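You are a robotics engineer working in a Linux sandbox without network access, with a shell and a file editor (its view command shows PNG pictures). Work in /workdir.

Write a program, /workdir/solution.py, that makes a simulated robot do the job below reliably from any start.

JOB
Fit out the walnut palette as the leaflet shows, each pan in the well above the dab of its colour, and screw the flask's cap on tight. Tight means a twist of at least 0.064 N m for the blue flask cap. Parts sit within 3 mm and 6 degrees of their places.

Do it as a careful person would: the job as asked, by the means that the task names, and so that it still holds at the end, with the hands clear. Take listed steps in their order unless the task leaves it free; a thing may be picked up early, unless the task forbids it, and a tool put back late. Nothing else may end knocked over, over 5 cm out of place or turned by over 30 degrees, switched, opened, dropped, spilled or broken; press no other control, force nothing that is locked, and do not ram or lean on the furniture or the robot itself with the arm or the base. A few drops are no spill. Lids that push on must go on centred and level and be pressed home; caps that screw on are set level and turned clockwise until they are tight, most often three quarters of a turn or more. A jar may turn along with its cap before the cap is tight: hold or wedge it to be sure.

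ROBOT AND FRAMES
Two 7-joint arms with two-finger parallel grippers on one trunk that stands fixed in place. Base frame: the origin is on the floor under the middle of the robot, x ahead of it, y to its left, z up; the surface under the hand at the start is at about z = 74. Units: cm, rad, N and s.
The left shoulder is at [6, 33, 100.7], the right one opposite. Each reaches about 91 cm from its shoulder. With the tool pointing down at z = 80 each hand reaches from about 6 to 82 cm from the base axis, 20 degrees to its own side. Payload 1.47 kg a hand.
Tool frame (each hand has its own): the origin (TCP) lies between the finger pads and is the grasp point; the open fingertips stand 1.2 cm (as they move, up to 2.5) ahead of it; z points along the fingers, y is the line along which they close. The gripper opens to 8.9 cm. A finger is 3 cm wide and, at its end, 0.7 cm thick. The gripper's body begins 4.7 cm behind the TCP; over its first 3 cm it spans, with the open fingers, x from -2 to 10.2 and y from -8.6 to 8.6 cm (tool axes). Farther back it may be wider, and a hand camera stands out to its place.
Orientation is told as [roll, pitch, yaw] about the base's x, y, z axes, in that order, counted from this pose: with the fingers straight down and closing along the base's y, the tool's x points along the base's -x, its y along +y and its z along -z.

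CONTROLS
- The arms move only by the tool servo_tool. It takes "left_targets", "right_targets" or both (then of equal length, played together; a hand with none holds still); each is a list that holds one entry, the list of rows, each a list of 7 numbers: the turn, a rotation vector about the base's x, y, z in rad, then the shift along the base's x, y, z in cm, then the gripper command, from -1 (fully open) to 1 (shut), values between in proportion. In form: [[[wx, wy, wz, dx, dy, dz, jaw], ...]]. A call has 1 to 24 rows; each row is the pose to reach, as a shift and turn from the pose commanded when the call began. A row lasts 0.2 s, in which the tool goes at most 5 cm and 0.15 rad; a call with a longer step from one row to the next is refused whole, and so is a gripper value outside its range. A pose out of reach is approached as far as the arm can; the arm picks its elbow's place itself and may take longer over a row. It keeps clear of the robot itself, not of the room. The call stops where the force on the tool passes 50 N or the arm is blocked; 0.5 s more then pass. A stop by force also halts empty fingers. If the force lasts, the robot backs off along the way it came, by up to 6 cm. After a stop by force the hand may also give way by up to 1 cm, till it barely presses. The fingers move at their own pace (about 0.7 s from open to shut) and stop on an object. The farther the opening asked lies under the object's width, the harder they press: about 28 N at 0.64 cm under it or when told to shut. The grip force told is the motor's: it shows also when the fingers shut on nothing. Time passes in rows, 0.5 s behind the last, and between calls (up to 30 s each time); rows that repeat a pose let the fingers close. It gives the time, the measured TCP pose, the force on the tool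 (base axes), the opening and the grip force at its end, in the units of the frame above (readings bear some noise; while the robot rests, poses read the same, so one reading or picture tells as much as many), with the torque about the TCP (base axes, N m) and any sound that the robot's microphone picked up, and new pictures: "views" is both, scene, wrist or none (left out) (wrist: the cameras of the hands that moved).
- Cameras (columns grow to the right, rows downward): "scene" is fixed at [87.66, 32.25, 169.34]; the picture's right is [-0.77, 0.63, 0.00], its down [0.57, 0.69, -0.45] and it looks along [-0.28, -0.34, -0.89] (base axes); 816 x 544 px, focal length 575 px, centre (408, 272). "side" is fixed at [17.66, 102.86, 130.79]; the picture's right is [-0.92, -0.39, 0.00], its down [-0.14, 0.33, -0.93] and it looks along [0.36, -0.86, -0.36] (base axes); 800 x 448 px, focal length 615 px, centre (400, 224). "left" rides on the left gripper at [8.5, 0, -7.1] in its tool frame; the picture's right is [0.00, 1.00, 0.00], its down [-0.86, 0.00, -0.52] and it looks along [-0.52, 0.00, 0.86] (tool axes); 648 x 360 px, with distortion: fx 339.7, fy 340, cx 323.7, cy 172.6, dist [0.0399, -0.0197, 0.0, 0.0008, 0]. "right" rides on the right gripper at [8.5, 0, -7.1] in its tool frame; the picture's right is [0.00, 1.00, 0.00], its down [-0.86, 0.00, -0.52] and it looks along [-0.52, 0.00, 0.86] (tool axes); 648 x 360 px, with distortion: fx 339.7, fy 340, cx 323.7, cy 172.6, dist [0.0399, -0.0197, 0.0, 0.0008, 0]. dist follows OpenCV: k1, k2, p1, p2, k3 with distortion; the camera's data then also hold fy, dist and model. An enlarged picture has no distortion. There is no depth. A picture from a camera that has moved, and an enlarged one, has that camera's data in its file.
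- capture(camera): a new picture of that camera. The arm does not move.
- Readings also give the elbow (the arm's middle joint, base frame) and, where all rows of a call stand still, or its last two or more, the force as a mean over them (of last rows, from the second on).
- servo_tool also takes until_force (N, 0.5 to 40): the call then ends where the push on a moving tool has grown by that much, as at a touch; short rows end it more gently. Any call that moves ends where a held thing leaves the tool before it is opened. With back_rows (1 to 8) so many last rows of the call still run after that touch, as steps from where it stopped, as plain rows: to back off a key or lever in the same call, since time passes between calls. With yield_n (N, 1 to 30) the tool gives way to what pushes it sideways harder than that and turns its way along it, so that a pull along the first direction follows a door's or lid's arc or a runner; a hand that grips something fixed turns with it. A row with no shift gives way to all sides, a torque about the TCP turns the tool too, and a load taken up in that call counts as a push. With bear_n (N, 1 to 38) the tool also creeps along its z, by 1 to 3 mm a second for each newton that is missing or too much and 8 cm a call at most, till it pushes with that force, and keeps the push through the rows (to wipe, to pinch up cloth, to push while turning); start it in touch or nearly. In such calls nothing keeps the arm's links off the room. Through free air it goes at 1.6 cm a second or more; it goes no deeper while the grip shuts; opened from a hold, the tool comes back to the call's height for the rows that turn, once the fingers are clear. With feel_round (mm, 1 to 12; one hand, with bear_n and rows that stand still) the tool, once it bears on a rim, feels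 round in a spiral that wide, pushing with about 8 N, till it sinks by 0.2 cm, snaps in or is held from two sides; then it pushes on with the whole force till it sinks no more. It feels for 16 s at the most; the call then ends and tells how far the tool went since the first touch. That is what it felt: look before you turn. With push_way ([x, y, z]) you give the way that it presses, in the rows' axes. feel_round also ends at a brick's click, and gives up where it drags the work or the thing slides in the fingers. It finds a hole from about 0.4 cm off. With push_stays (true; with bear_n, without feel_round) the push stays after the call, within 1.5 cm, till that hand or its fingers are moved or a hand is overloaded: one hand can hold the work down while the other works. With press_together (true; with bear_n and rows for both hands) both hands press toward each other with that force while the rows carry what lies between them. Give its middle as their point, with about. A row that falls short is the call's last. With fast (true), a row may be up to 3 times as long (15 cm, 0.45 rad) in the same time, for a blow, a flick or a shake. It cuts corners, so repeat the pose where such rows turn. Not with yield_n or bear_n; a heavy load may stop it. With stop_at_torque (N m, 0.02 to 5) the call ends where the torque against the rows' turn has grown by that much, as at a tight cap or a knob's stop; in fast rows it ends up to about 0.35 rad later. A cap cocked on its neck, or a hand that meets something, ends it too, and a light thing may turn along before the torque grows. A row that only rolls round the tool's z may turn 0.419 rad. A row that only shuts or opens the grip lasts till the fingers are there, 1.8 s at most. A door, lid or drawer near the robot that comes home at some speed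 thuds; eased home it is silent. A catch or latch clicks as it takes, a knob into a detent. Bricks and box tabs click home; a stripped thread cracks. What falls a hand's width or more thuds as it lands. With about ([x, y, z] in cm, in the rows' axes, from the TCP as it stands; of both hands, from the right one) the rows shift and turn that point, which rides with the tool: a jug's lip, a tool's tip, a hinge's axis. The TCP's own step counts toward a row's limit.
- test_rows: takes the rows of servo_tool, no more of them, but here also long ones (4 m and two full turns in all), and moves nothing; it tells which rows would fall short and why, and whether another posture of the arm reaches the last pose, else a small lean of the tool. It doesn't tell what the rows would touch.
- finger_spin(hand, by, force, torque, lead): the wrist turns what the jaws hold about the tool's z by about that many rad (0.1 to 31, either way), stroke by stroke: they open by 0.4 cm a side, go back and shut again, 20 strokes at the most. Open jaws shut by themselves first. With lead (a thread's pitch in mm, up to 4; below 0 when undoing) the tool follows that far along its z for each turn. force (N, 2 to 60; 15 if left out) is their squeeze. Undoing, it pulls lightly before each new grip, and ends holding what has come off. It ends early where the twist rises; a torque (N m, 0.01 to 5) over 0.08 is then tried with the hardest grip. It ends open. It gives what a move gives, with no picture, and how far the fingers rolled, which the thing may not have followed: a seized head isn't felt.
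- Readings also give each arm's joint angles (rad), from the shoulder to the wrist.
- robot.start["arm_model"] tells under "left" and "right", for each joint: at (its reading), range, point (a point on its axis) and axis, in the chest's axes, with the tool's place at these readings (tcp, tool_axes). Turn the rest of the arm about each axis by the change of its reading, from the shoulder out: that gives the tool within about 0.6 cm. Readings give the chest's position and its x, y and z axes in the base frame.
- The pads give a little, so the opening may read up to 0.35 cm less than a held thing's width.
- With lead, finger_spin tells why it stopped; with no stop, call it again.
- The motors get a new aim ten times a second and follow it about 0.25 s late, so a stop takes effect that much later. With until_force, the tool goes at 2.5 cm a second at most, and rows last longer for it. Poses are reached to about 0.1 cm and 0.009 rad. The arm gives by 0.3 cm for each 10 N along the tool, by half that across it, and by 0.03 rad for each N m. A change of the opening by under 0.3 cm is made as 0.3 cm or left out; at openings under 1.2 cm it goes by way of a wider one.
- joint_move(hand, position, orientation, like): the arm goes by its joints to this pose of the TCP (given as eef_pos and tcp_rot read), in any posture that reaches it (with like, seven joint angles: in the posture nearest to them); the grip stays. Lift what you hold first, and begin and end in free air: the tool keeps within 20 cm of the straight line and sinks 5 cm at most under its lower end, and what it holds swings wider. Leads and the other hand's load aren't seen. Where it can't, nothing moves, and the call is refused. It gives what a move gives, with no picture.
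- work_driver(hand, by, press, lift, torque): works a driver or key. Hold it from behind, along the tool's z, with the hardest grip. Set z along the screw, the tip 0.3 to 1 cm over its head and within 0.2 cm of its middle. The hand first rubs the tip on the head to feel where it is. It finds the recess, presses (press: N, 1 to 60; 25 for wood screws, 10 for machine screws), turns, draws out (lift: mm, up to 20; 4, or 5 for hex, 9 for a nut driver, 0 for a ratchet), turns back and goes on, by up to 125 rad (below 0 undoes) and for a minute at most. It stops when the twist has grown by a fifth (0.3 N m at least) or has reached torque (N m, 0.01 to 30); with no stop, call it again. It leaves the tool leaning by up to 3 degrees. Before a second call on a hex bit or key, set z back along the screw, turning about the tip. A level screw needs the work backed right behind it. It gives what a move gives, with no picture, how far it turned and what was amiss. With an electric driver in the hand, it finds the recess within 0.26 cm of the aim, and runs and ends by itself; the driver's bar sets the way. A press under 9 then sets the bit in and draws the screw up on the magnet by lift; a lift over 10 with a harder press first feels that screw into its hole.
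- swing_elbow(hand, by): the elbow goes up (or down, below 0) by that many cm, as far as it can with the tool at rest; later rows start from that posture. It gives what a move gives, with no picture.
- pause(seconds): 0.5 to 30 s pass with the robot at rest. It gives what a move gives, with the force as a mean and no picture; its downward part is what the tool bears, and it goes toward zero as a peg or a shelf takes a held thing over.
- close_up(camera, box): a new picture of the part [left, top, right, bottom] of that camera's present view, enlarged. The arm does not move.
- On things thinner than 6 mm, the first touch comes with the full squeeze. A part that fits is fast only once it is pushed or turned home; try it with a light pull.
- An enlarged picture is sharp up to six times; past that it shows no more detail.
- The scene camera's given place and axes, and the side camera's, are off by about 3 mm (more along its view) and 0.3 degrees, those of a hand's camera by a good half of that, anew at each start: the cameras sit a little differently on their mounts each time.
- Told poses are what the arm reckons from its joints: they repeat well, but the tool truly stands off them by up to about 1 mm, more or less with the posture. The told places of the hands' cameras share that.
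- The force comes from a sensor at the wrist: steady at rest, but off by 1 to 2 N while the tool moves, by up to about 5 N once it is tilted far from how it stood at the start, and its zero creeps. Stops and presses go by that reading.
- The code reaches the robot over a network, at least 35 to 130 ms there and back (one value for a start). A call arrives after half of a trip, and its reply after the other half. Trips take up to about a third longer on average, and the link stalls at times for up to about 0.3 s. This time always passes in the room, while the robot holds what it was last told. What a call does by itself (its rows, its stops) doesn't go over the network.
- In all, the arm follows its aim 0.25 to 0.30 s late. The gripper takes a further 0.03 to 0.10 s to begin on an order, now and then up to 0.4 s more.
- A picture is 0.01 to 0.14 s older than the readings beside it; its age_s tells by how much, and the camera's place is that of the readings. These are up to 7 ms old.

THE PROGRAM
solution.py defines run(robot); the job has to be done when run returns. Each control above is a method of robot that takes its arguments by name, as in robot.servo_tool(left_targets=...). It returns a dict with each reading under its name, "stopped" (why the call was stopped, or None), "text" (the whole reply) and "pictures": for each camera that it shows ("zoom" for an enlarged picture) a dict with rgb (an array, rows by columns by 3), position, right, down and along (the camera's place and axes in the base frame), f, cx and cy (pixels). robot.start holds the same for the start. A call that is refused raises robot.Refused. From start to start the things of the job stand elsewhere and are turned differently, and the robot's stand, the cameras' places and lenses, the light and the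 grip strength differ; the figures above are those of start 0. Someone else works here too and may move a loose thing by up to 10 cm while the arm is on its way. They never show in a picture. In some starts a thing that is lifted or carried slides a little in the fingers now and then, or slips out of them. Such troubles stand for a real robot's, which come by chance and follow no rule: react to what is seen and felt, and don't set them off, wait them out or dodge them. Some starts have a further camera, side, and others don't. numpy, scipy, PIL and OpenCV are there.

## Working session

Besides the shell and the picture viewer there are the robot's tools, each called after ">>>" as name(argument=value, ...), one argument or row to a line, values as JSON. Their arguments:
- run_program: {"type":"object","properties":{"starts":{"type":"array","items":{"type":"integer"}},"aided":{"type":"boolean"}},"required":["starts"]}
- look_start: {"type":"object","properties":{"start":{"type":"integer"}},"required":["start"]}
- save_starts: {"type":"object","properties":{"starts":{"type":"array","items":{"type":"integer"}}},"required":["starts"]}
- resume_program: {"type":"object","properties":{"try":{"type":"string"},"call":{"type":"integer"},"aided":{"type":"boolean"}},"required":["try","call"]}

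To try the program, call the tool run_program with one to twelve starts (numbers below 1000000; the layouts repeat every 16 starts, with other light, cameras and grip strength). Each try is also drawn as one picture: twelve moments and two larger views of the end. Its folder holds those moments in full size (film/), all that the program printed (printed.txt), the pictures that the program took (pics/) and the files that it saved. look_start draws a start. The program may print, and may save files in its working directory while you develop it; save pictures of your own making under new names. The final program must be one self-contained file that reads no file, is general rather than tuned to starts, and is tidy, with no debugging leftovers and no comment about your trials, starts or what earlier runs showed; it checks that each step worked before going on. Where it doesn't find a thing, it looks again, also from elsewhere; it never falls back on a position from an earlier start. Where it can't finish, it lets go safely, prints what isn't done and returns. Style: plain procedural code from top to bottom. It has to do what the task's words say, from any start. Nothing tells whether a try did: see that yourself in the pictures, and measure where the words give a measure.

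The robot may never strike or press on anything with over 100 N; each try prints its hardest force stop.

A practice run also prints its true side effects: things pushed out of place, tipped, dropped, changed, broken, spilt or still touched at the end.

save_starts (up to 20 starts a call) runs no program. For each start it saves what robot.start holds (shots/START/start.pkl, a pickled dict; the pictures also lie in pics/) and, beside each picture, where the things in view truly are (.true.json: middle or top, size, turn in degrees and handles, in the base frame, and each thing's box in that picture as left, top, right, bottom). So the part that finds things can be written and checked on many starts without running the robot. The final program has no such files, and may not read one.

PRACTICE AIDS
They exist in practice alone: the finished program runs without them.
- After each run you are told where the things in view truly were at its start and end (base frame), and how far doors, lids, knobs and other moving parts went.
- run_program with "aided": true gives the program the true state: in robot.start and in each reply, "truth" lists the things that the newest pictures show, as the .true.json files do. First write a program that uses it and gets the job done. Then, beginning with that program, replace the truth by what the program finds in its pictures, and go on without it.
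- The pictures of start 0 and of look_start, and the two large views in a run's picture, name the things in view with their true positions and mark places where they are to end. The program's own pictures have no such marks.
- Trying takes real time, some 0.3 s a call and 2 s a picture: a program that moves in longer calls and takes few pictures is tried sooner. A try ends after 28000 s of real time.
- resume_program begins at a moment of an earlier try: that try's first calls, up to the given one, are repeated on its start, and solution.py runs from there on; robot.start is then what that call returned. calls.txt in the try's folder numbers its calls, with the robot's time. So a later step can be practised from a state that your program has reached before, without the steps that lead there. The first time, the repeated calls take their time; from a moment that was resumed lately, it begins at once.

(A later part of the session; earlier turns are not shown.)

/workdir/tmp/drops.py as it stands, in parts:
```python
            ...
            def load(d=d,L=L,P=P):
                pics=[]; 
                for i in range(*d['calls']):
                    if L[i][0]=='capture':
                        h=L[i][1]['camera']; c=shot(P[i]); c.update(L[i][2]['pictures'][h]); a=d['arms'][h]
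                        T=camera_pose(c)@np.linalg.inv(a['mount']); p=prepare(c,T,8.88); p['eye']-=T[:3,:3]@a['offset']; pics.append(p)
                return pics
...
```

View /workdir/tmp/o.png

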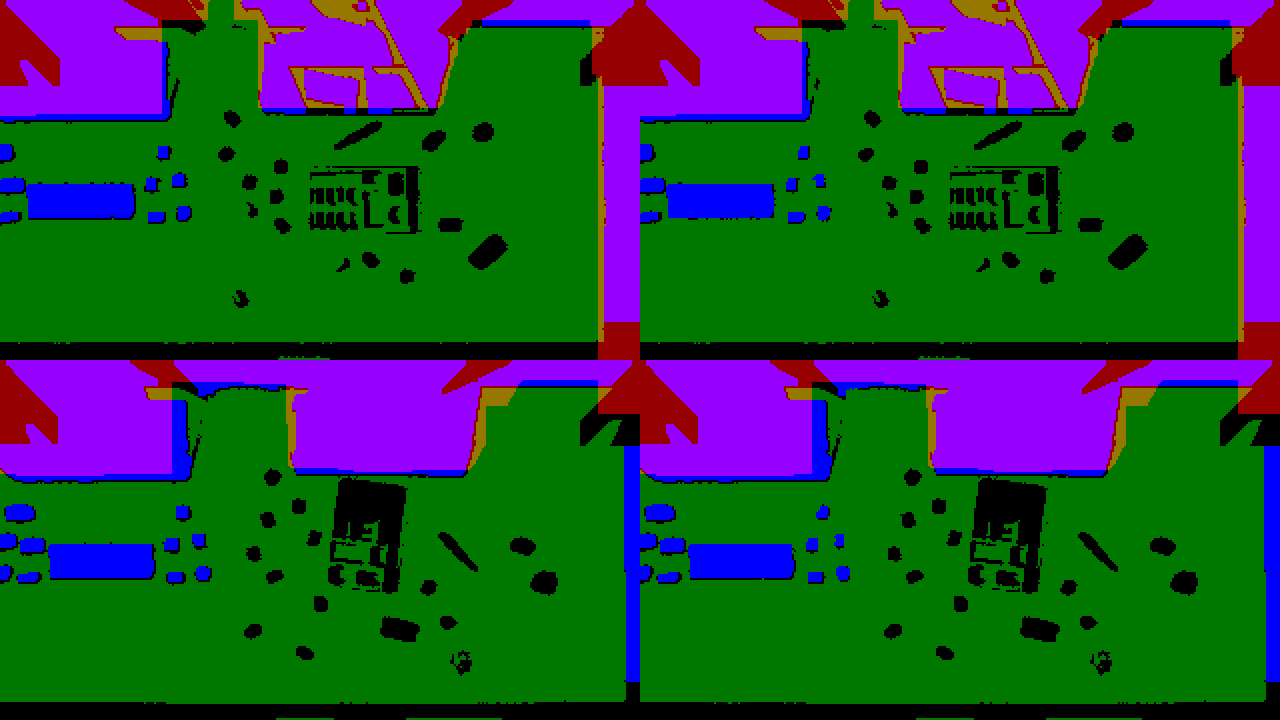

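```bash
cd /workdir && sed -n '/FAILED purple/,/PLAN pink/p' runs/016_start7/printed.txt | sed -E 's/ +/ /g' | cut -c1-150 | head -24; python3 - <<'E'
import pickle
L=pickle.load(open('/workdir/runs/016_start7/log.pkl','rb'))
last=None
for i in range(66,170):
    for t in L[i][2].get('truth') or []:
        if 'purple' in t['name']:
            s=(t['centre'],t.get('tilt'),t['foot_top_z'])
            if s!=last: print(i,L[i][0],*s,L[i][2].get('left_tcp_rot'),L[i][2].get('left_width'))
            last=s
E
```

```text
[44 106] FAILED purple False
[68 142] FALLEN purple 4 score 0.97 at [36.499 36.286 74.591] up [ 0. -0. -1.] on palette [-32.806 -20.073 0.571] from [40.554 30.283 79.49 ]
[68 142] PLAN purple right RESCUE cost 12.24 [36.499 36.286] [38. 35.41] lean 1.00 0.55 w 1.9
[76 177] closed 1.87 27.6 [ 0.01 -0.008 -0.032]
[77 178] carry z 78.2 gap 1.30
[104 225] FALLEN purple 4 score 0.82 at [38.104 36.074 75.658] up [ 0.009 1. -0.001] on palette [-32.546 -18.53 1.659] from [38.08 34.935 75.415]
[104 225] PLAN purple left RESCUE cost 3.98 [38.123 35.484] [37.774 35.774] lean 0.75 0.25 w 1.9
[111 267] closed 1.91 27.7 [-0.009 0.002 0.026]
[112 268] carry z 78.2 gap 1.30
[134 300] FALLEN purple 4 score 0.75 at [38.063 36.044 75.576] up [-0.003 1. -0.011] on palette [-32.463 -18.516 1.575] from [38.061 35.624 76.72 ]
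[134 300] PLAN purple left RESCUE cost 3.98 [38.11 35.456] [37.771 35.771] lean 0.75 0.25 w 1.9
[141 342] closed 1.91 27.6 [ 0.007 -0.025 0.023]
[142 343] carry z 78.0 gap 1.30
[167 381] FALLEN purple 4 score 1.01 at [38.226 36.202 74.591] up [ 0. -0. 1.] on palette [-32.595 -18.5 0.589] from [37.829 35.705 75.031]
[167 381] PLAN purple left final cost 0.46 [38.243 36.157] [56.721 3.045] lean 0.01 0.01 w 3.0
[172 403] hover purple left merit 0.83 moved [-0.046 0.112 -0.002] [-0.08 -0.279 -0.019 2.738 -0.009 0.675 -0.888]
[176 412] closed 2.99 27.7 [-0.037 -0.029 0.043]
[177 412] carry z 81.5 gap 1.30
[180 418] over purple True [0.889 0.416] [0.187 0.089 0.005] [0.945] slid [-0.018 -0.013 -0.082 0. 0.001 0. ]
[183 420] line [-0.009 -0.006 -0.028] [ 0.005 -0.019 0.003] held [ 0.047 -0.014 3.081] [0.967] [0.904 0.359] 74.02
[186 421] line [ 0.012 -0.037 -0.033] [-0.004 -0.011 -0.006] held [ 0.062 -0.008 3.083] [0.967] [0.88 0.37] 74.00
[188 425] insert purple (-0.03, 0) left -0.03 -0.03
[192 428] SEATED purple [ 0.004 0.027 -0.011] [ 0.001 -0.006 0.007] [0.855 1. ]
[207 452] SEATED purple [0.02 0.036 0.014] [ 0.001 -0.006 0.01 ] [0.819 3. ]
66 servo_tool [36.5, 36.2, 74.6] 180 [74.0, 75.2] [0.0, -0.002, -1.572] 8.89
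76 servo_tool [36.5, 36.3, 74.6] 180 [74.0, 75.2] [-0.002, 0.0, 1.202] 8.89
77 servo_tool [36.5, 36.2, 75.5] 180 [74.9, 76.1] [-0.002, 0.0, 1.202] 8.89
78 servo_tool [36.5, 36.2, 76.0] 180 [75.4, 76.6] [-0.002, 0.0, 1.202] 8.89
79 servo_tool [37.6, 36.1, 76.5] 92 [74.8, 78.2] [-0.002, -0.002, 1.202] 8.89
80 servo_tool [38.1, 35.9, 76.6] 91 [75.1, 78.1] [-0.003, 0.0, 1.202] 8.89
81 servo_tool [38.1, 36.0, 75.5] 91 [74.0, 77.0] [-0.002, 0.0, 1.202] 8.89
82 servo_tool [38.1, 36.0, 75.5] 90 [74.0, 77.0] [-0.002, 0.0, 1.202] 8.89
112 servo_tool [38.1, 36.0, 76.4] 90 [74.9, 77.9] [0.014, 0.745, 1.607] 1.87
113 servo_tool [38.1, 36.0, 75.5] 90 [74.0, 77.0] [0.014, 0.745, 1.607] 2.6
142 servo_tool [38.1, 36.0, 76.4] 90 [74.9, 77.9] [-0.014, 0.752, 1.639] 1.91
144 servo_tool [38.1, 36.1, 76.4] 33 [75.1, 77.8] [-0.002, -0.248, 0.787] 1.91
145 servo_tool [38.1, 36.0, 75.3] 32 [73.9, 76.6] [-0.002, -0.248, 0.787] 1.91
146 servo_tool [38.2, 36.1, 74.6] 0 [74.0, 75.2] [-0.002, -0.248, 0.787] 2.6
```

```bash
cd /workdir && python3 - <<'E'
import pickle,glob
L=pickle.load(open('/workdir/runs/016_start7/log.pkl','rb'))
for i in (110,111,112,113,141,142,143): print(i,L[i][0],L[i][2].get('left_width'),L[i][2].get('left_finger_force'),L[i][2].get('stopped'),L[i][2].get('left_eef_pos'))
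# low squeezes while jaws are told to shut on something
for d in sorted(glob.glob('/workdir/runs/01[456]_start*')):
    L=pickle.load(open(d+'/log.pkl','rb')); out=[]
    for i,(n,k,r) in enumerate(L):
        if n=='servo_tool':
            for h in ('left','right'):
                if h+'_targets' in k and k[h+'_targets'][0][-1][6]==1.0 and r[h+'_width']>0.6 and r[h+'_finger_force']<15: out.append((i,r[h+'_width'],r[h+'_finger_force'],(r['stopped'] or '')[-25:]))
    print(d[-12:],out)
E
```

```text
110 servo_tool 3.43 0.1 None [38.08, 37.0, 77.24]
111 servo_tool 1.91 27.7 None [38.08, 37.01, 77.25]
112 servo_tool 1.87 0.1 None [38.04, 36.98, 78.19]
113 servo_tool 2.6 0.1 None [38.09, 36.97, 78.28]
141 servo_tool 1.91 27.6 None [37.99, 36.95, 77.16]
142 servo_tool 1.91 27.5 None [37.96, 36.92, 78.04]
143 servo_tool 1.91 28.3 None [37.99, 36.94, 78.03]
s/014_start1 [(276, 3.01, 9.2, ''), (277, 3.01, 8.3, '')]
/014_start13 [(42, 2.99, 0.2, '')]
s/014_start4 []
s/014_start7 []
s/015_start0 []
/015_start11 []
/015_start15 []
s/015_start2 [(85, 2.99, 5.8, '')]
s/015_start3 [(160, 2.99, 1.2, '')]
s/015_start5 []
/016_start10 []
/016_start12 []
/016_start14 []
/016_start15 []
/016_start19 []
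s/016_start6 []
s/016_start7 [(112, 1.87, 0.1, '')]
s/016_start8 []
```

```bash
cd /workdir && ls dev && wc -l dev/p*.py && cat dev/build.py && cat dev/p0_head.py dev/p3_arm.py
```

```text
base.py
build.py
dbg.py
ed.py
exp1.py
exp2.py
exp3.py
kin0.py
off.py
p0_head.py
p1_vision.py
p2_find.py
p2_grope.py
p3_arm.py
p4_plan.py
p4_rescue.py
p5_job.py
t1.py
t2.py
t3.py
t4.py
t5.py
util.py
  121 dev/p0_head.py
  234 dev/p1_vision.py
  196 dev/p2_find.py
  189 dev/p2_grope.py
  177 dev/p3_arm.py
  178 dev/p4_plan.py
   93 dev/p4_rescue.py
  522 dev/p5_job.py
 1710 total
import sys,glob,re
src=''.join(open(f).read() for f in sorted(glob.glob('/workdir/dev/p[0-9]_*.py')))
if 'final' in sys.argv:
    src=''.join(l for l in src.splitlines(True) if not l.rstrip().endswith('# DBG'))
    src=src.replace('.Refused as refusal:','.Refused:')
else:
    src+='\n\n'+open('/workdir/dev/dbg.py').read()
    for f in sys.argv[1:]: src+='\n'+open(f).read()
compile(src,'solution.py','exec'); open('/workdir/solution.py','w').write(src); print(len(src.splitlines()),'lines')
"""Fits out the walnut palette in the leaflet's order and screws the flask's cap on.

Lengths are in cm. A pose is a 4 x 4 matrix in the base frame; a part's origin is the middle of its foot.
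"""
import itertools

import cv2
import numpy as np
from scipy.ndimage import grey_closing, grey_erosion, grey_opening
from scipy.optimize import linear_sum_assignment
from scipy.spatial.transform import Rotation


# ---------------------------------------------------------------- geometry

def turn(vector):
    return cv2.Rodrigues(np.asarray(vector, float))[0]


def turn_vector(matrix):
    return Rotation.from_matrix(matrix[:3, :3]).as_rotvec()


def pose(place=(0, 0, 0), vector=(0, 0, 0)):
    matrix = np.eye(4)
    matrix[:3, :3], matrix[:3, 3] = turn(vector), place
    return matrix


def level(x, y, z, yaw):
    return pose((x, y, z), (0, 0, yaw))


def shifted(matrix, shift):
    return pose(shift) @ matrix


def apply(matrix, points):
    return np.asarray(points, float) @ matrix[:3, :3].T + matrix[:3, 3]


def difference(first, second):
    """The shift and the turn, in the axes of the first pose, that lead to the second."""
    step = np.linalg.inv(first) @ second
    return np.r_[step[:3, 3], turn_vector(step)]


def yaw_of(matrix):
    return np.arctan2(matrix[1, 0] - matrix[0, 1], matrix[0, 0] + matrix[1, 1])


def apart(first, second):
    return np.linalg.norm(first[:2, 3] - second[:2, 3])


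def wrap(angle):
    return (angle + np.pi) % (2 * np.pi) - np.pi


def box(length, width, low, high, radius=0.0, x=0.0, y=0.0):
    """Corner points of a box whose edges are rounded with this radius."""
    ways = np.array([way for way in itertools.product((0, 0.5, 1), repeat=3) if max(way) == 1] if radius else [(1., 1, 1)])
    corner = np.array([length, width, high - low]) / 2 - radius + radius * ways / np.linalg.norm(ways, axis=1)[:, None]
    return np.vstack([corner * signs for signs in itertools.product((-1, 1), repeat=3)]) + (x, y, (low + high) / 2)


def drum(radius, low, high, x=0.0, y=0.0):
    angles = np.arange(40) * np.pi / 20
    return np.array([(x + radius * np.cos(a), y + radius * np.sin(a), z) for a in angles for z in {low, high}])


def rod(*stations):
    """A round body along x at the brush's height, from pairs of x and radius."""
    angles = np.arange(20) * np.pi / 10
    return np.array([(x, radius * np.cos(a), 0.6 + radius * np.sin(a)) for x, radius in stations for a in angles])


# ---------------------------------------------------------------- the kit

TABLE_Z = 74.0
PALETTE_HEIGHT = 2.0
WARM = ('purple', 'pink', 'red', 'orange', 'yellow')
COOL = ('black', 'brown', 'blue', 'teal', 'green')
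ORDER = WARM + COOL + ('dish', 'sponge', 'brush', 'cup', 'flask', 'cap')
CAP_TORQUE = 0.1
WELLS = [(x, y) for y in (1.3, -4.5) for x in (-0.2, -2.7, -5.2, -7.7, -10.2)]
DAB_BELOW_WELL = 2.15

# Every shape is a list of convex bodies; seen from above, a later body hides the earlier ones.
SHAPES = {
    'pan': [box(1.9, 3.0, 0, 1.14, 0.1), box(1.62, 2.72, 1.14, 1.18)],
    'dish': [box(4.0, 8.0, 0, 1.4, 0.12)] + [box(3.34, 2.22, 1.36, 1.36, y=y) for y in (-2.55, 0, 2.55)],
    'sponge': [box(4.0, 2.4, 0, 2.2, 0.33)],
    'brush': [rod((-6.25, 0.48), (-2, 0.56), (1.73, 0.6)), rod((1.73, 0.52), (3.75, 0.36)),
              rod((3.75, 0.36), (4.6, 0.4), (6.25, 0.03))],
    'cup': [drum(1.9, 0, 3.2), drum(1.82, 3.2, 3.2), drum(1.6, 3.2, 3.2)],
    'flask': [box(2.4, 4.4, 0, 5.2, 0.31), drum(0.85, 5.2, 6.4), drum(0.85, 6.4, 6.4)],
    'cap': [drum(0.92, 0, 0), np.vstack([drum(1.25, 0, 1.45), drum(1.15, 1.55, 1.55)])],
    'fingers': [box(3.16, 0.76, -4.9, 1.09, 0.05, y=y) for y in (-4.83, 4.83)],
    'palette': [box(25.6, 15.8, 0, 2), box(25.6, 15.8, 2, 2), box(12.76, 1.28, 2, 2, x=-5.2, y=6.0),
                box(4.12, 2.52, 2, 2, x=4.3, y=5.3), box(4.12, 8.12, 2, 2, x=4.3, y=-2.1),
                box(2.52, 4.52, 2, 2, x=9.8, y=3.7), drum(1.98, 2, 2, x=9.8, y=-3.5)]
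               + [box(2.02, 3.12, 2, 2, x=x, y=y) for x, y in WELLS]
               + [box(12.5, 1.0, 2.02, 2.02, x=-5.2, y=y - DAB_BELOW_WELL) for y in (1.3, -4.5)],
}
SIZES = {kind: np.ptp(np.vstack(bodies), axis=0) for kind, bodies in SHAPES.items()}
# Turn about the upright axis after which a thing looks the same; 0 for round things.
PERIODS = {'pan': np.pi, 'dish': np.pi, 'sponge': np.pi, 'flask': np.pi, 'brush': 2 * np.pi, 'palette': 2 * np.pi,
           'cup': 0, 'cap': 0}

# Colours on a scale where the table is a grey of 0.45.
COLOURS = {'purple': (0.43, 0.26, 0.58), 'pink': (0.82, 0.5, 0.64), 'red': (0.73, 0.2, 0.2), 'orange': (0.86, 0.49, 0.2),
           'yellow': (0.91, 0.83, 0.21), 'black': (0.18, 0.17, 0.17), 'brown': (0.47, 0.29, 0.19), 'blue': (0.21, 0.31, 0.7),
           'teal': (0.21, 0.58, 0.58), 'green': (0.28, 0.54, 0.22), 'sponge': (0.87, 0.69, 0.28), 'cap': (0.15, 0.27, 0.58),
           'brush': (0.63, 0.17, 0.2), 'dish': (0.62, 0.61, 0.59), 'flask': (0.84, 0.84, 0.83), 'cup': (0.35, 0.35, 0.35)}
KINDS = {name: 'pan' if name in WARM + COOL else name for name in COLOURS}
# The middle of each pocket on the palette, and how deep the pockets are.
POCKETS = {'dish': (4.3, -2.1), 'sponge': (4.3, 5.3), 'brush': (-5.2, 6.0), 'cup': (9.8, -3.5), 'flask': (9.8, 3.7)}
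DEPTHS = {'pan': 0.4, 'dish': 0.4, 'sponge': 0.8, 'brush': 0.4, 'cup': 0.8, 'flask': 1.4, 'cap': 0.55}
# How far over a part's foot the fingertips stay.
GRIP_HEIGHTS = {'pan': 0.53, 'dish': 0.6, 'sponge': 0.95, 'brush': 0.2, 'cup': 1.6, 'flask': 2.3, 'cap': 0.35}


# ---------------------------------------------------------------- the arms

HANDS = {'left': 1, 'right': -1}
OPEN = 8.9
DOWN = np.diag([-1.0, 1.0, -1.0, 1.0])


def arm_of(start, hand):
    model, chest = start['arm_model'][hand], pose(start['chest position'])
    chest[:3, :3] = np.array(start['chest axes']).T
    tool = pose(model['tcp'])
    tool[:3, :3] = np.array(model['tool_axes']).T
    return {'at': np.array(model['at']), 'range': np.array(model['range']), 'points': apply(chest, model['point']),
            'axes': np.array(model['axis']) @ chest[:3, :3].T, 'tool': chest @ tool}


def forward(arm, joints):
    """The tool's pose at these joint angles, and how it changes with each of them."""
    chain, axes, points = np.eye(4), [], []
    for axis, point, angle in zip(arm['axes'], arm['points'], joints - arm['at']):
        axes.append(chain[:3, :3] @ axis)
        points.append(apply(chain, point))
        link = pose(vector=axis * angle)
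        link[:3, 3] = point - link[:3, :3] @ point
        chain = chain @ link
    tool = chain @ arm['tool']
    return tool, np.hstack([np.cross(axes, tool[:3, 3] - points), 30 * np.array(axes)]).T


def azimuth(arm, tool):
    return np.arctan2(*(tool[1::-1, 3] - arm['points'][0, 1::-1]))


def posture(arm, tool):
    """Joint angles that reach this pose with the elbow on top, or None."""
    joints, free = np.array([0, 0.3, 0, 1.7, 0, 1.3, 0]), [0, 1, 3, 4, 5, 6]
    joints[0] = (azimuth(arm, tool) - azimuth(arm, forward(arm, joints)[0])) * np.sign(arm['axes'][0, 2])
    reached, slopes = forward(arm, joints)
    joints[6] = np.arctan2(tool[:3, 0] @ reached[:3, 1], tool[:3, 0] @ reached[:3, 0]) * np.sign(slopes[3:, 6] @ reached[:3, 2])
    for _ in range(14):
        reached, slopes = forward(arm, joints)
        error = np.r_[tool[:3, 3] - reached[:3, 3], 30 * turn_vector(tool[:3, :3] @ reached[:3, :3].T)]
        if np.linalg.norm(error) < 0.05:
            joints[6] = wrap(joints[6])
            return joints if np.all((joints > arm['range'][:, 0] + 0.05) & (joints < arm['range'][:, 1] - 0.05)) else None
        change = np.linalg.solve(slopes[:, free].T @ slopes[:, free] + np.eye(6), slopes[:, free].T @ error)
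        joints[free] += change / max(1, np.abs(change).max() / 0.4)
    return None


def camera_pose(shot):
    matrix = pose(shot['position'])
    matrix[:3, :3] = np.array([shot['right'], shot['down'], shot['along']]).T
    return matrix


def note_readings(job, reply):
    for hand, arm in job['arms'].items():
        arm['now'] = pose(reply[hand + '_eef_pos'], Rotation.from_euler('xyz', reply[hand + '_tcp_rot']).as_rotvec()) @ DOWN
        arm['width'], arm['squeeze'] = reply[hand + '_width'], reply[hand + '_finger_force']
        arm['joints'] = np.array(reply[hand + '_joint angles'])  # DBG
    job['t'] = reply['t']  # DBG
    return reply


def look(job, hand, part=None):
    """A picture from a hand's camera, enlarged to a part [left, top, right, bottom] of its view if one is given."""
    arm, robot = job['arms'][hand], job['robot']
    shot = robot.close_up(camera=hand, box=part)['pictures']['zoom'] if part else robot.capture(camera=hand)['pictures'][hand]
    camera = camera_pose(shot)
    arm['now'] = camera @ np.linalg.inv(arm['mount'])
    picture = dict(prepare(shot, arm['now'], arm['width']), hand=hand, camera=camera)
    move_camera(picture, camera @ arm['error'] @ np.linalg.inv(camera))
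    return picture


def look_closely(job, hand, picture, points):
    height, width = picture['rgb'].shape[:2]
    pixels = np.clip(project(picture, points), 0, (width, height))
    half = np.clip(0.58 * (np.ptp(pixels, axis=0) / (width, height)).max(), 0.15, 0.5) * np.array([width, height])
    middle = np.clip((pixels.min(axis=0) + pixels.max(axis=0)) / 2, half, (width, height) - half)
    return look(job, hand, [int(edge) for edge in np.r_[middle - half, middle + half]])


def lean_and_wrist(arm, tool):
    """The tool's lean as a level rotation vector, and how far its camera is turned from pointing away from the shoulder."""
    lean = np.cross((0, 0, -1), tool[:3, 2])
    lean /= np.sinc(np.arccos(np.clip(-tool[2, 2], -1, 1)) / np.pi)
    camera = turn(-lean) @ tool[:3, 0]
    return lean, wrap(np.arctan2(camera[1], camera[0]) - azimuth(arm, tool))


def between(arm, start, goal, step):
    """Poses along the straight line to the goal, turning the way that the wrist's range allows."""
    (lean, wrist), (last_lean, last_wrist) = lean_and_wrist(arm, start), lean_and_wrist(arm, goal)
    yaw, last_yaw = azimuth(arm, start) + wrist + np.pi, azimuth(arm, goal) + last_wrist + np.pi
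    angle = abs(last_yaw - yaw) + np.linalg.norm(last_lean - lean)
    count = int(max(np.linalg.norm(goal[:3, 3] - start[:3, 3]) / step, angle / 0.12)) + 1
    return [pose(start[:3, 3] + share * (goal[:3, 3] - start[:3, 3]), lean + share * (last_lean - lean))
            @ level(0, 0, 0, yaw + share * (last_yaw - yaw)) @ DOWN for share in np.arange(1, count + 1) / count]


def send(job, hand, poses, **options):
    arm = job['arms'][hand]
    rows = [[*turn_vector(where[:3, :3] @ arm['now'][:3, :3].T), *(where[:3, 3] - arm['now'][:3, 3]), arm['jaw']] for where in poses]
    return note_readings(job, job['robot'].servo_tool(**{hand + '_targets': [np.array(rows).tolist()]}, **options))


def glide(job, hand, goal, step=3.5, **options):
    """Moves the tool straight to the goal. Returns False if something stopped it."""
    arm = job['arms'][hand]
    for _ in range(6):
        path = between(arm, arm['now'], goal, step)
        reply = send(job, hand, path[:24], **options)
        if reply['stopped']:
            say(job, 'stop', hand, reply['stopped'], arm['now'][:3, 3], goal[:3, 3], arm['joints']) if not options else None  # DBG
            return False
        if len(path) <= 24:
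            return True
    return False


def rise(job, hand, height):
    return glide(job, hand, shifted(job['arms'][hand]['now'], (0, 0, height)), 2.0)


def set_opening(job, hand, width):
    arm = job['arms'][hand]
    arm['jaw'] = float(np.clip(1 - 2 * width / OPEN, -1, 1))
    send(job, hand, [arm['now']])
    return arm['width']


def staging(arm, tool):
    """An upright pose in free air, above the tool's pose or nearer to the shoulder."""
    shoulder, heading = arm['points'][0, :2], azimuth(arm, tool)
    radius = np.clip(np.linalg.norm(tool[:2, 3] - shoulder), 28, 60)
    x, y = shoulder + radius * np.array([np.cos(heading), np.sin(heading)])
    wrist = np.clip(lean_and_wrist(arm, tool)[1], -2.75, 2.75)
    return level(x, y, max(tool[2, 3], TABLE_Z + 22), heading + wrist + np.pi) @ DOWN


def swing(job, hand, goal):
    """Takes an empty hand through free air to a high pose, by its joints."""
    arm = job['arms'][hand]
    if arm['now'][2, 3] < TABLE_Z + 20:
        if arm['now'][2, 3] < TABLE_Z + 9.5:
            rise(job, hand, TABLE_Z + 10 - arm['now'][2, 3])
        glide(job, hand, staging(arm, arm['now']))
    joints = posture(arm, goal)
    try:
        orientation = Rotation.from_matrix((goal @ DOWN)[:3, :3]).as_euler('xyz')
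        reply = job['robot'].joint_move(hand=hand, position=goal[:3, 3].tolist(), orientation=orientation.tolist(),
                                        **({} if joints is None else {'like': joints.tolist()}))
    except job['robot'].Refused as refusal:
        say(job, 'refused', hand, goal[:3, 3], refusal)  # DBG
        return glide(job, hand, goal)
    return not note_readings(job, reply)['stopped']


def park(job, hand):
    goal = level(33, 43 * HANDS[hand], TABLE_Z + 31, 1.2 * HANDS[hand]) @ DOWN
    if np.linalg.norm(job['arms'][hand]['now'][:3, 3] - goal[:3, 3]) > 2:
        swing(job, hand, goal)


def travel(job, hand, goal):
    """Parks the other hand and takes this empty one to the goal from above."""
    arm = job['arms'][hand]
    park(job, 'left' if hand == 'right' else 'right')
    above = staging(arm, goal)
    near = apart(arm['now'], goal) < 4 and len(between(arm, arm['now'], goal, 3.5)) < 5
    if not near and not swing(job, hand, above):
        return False
    return (not near and np.allclose(above, goal, atol=0.01)) or glide(job, hand, goal)
```

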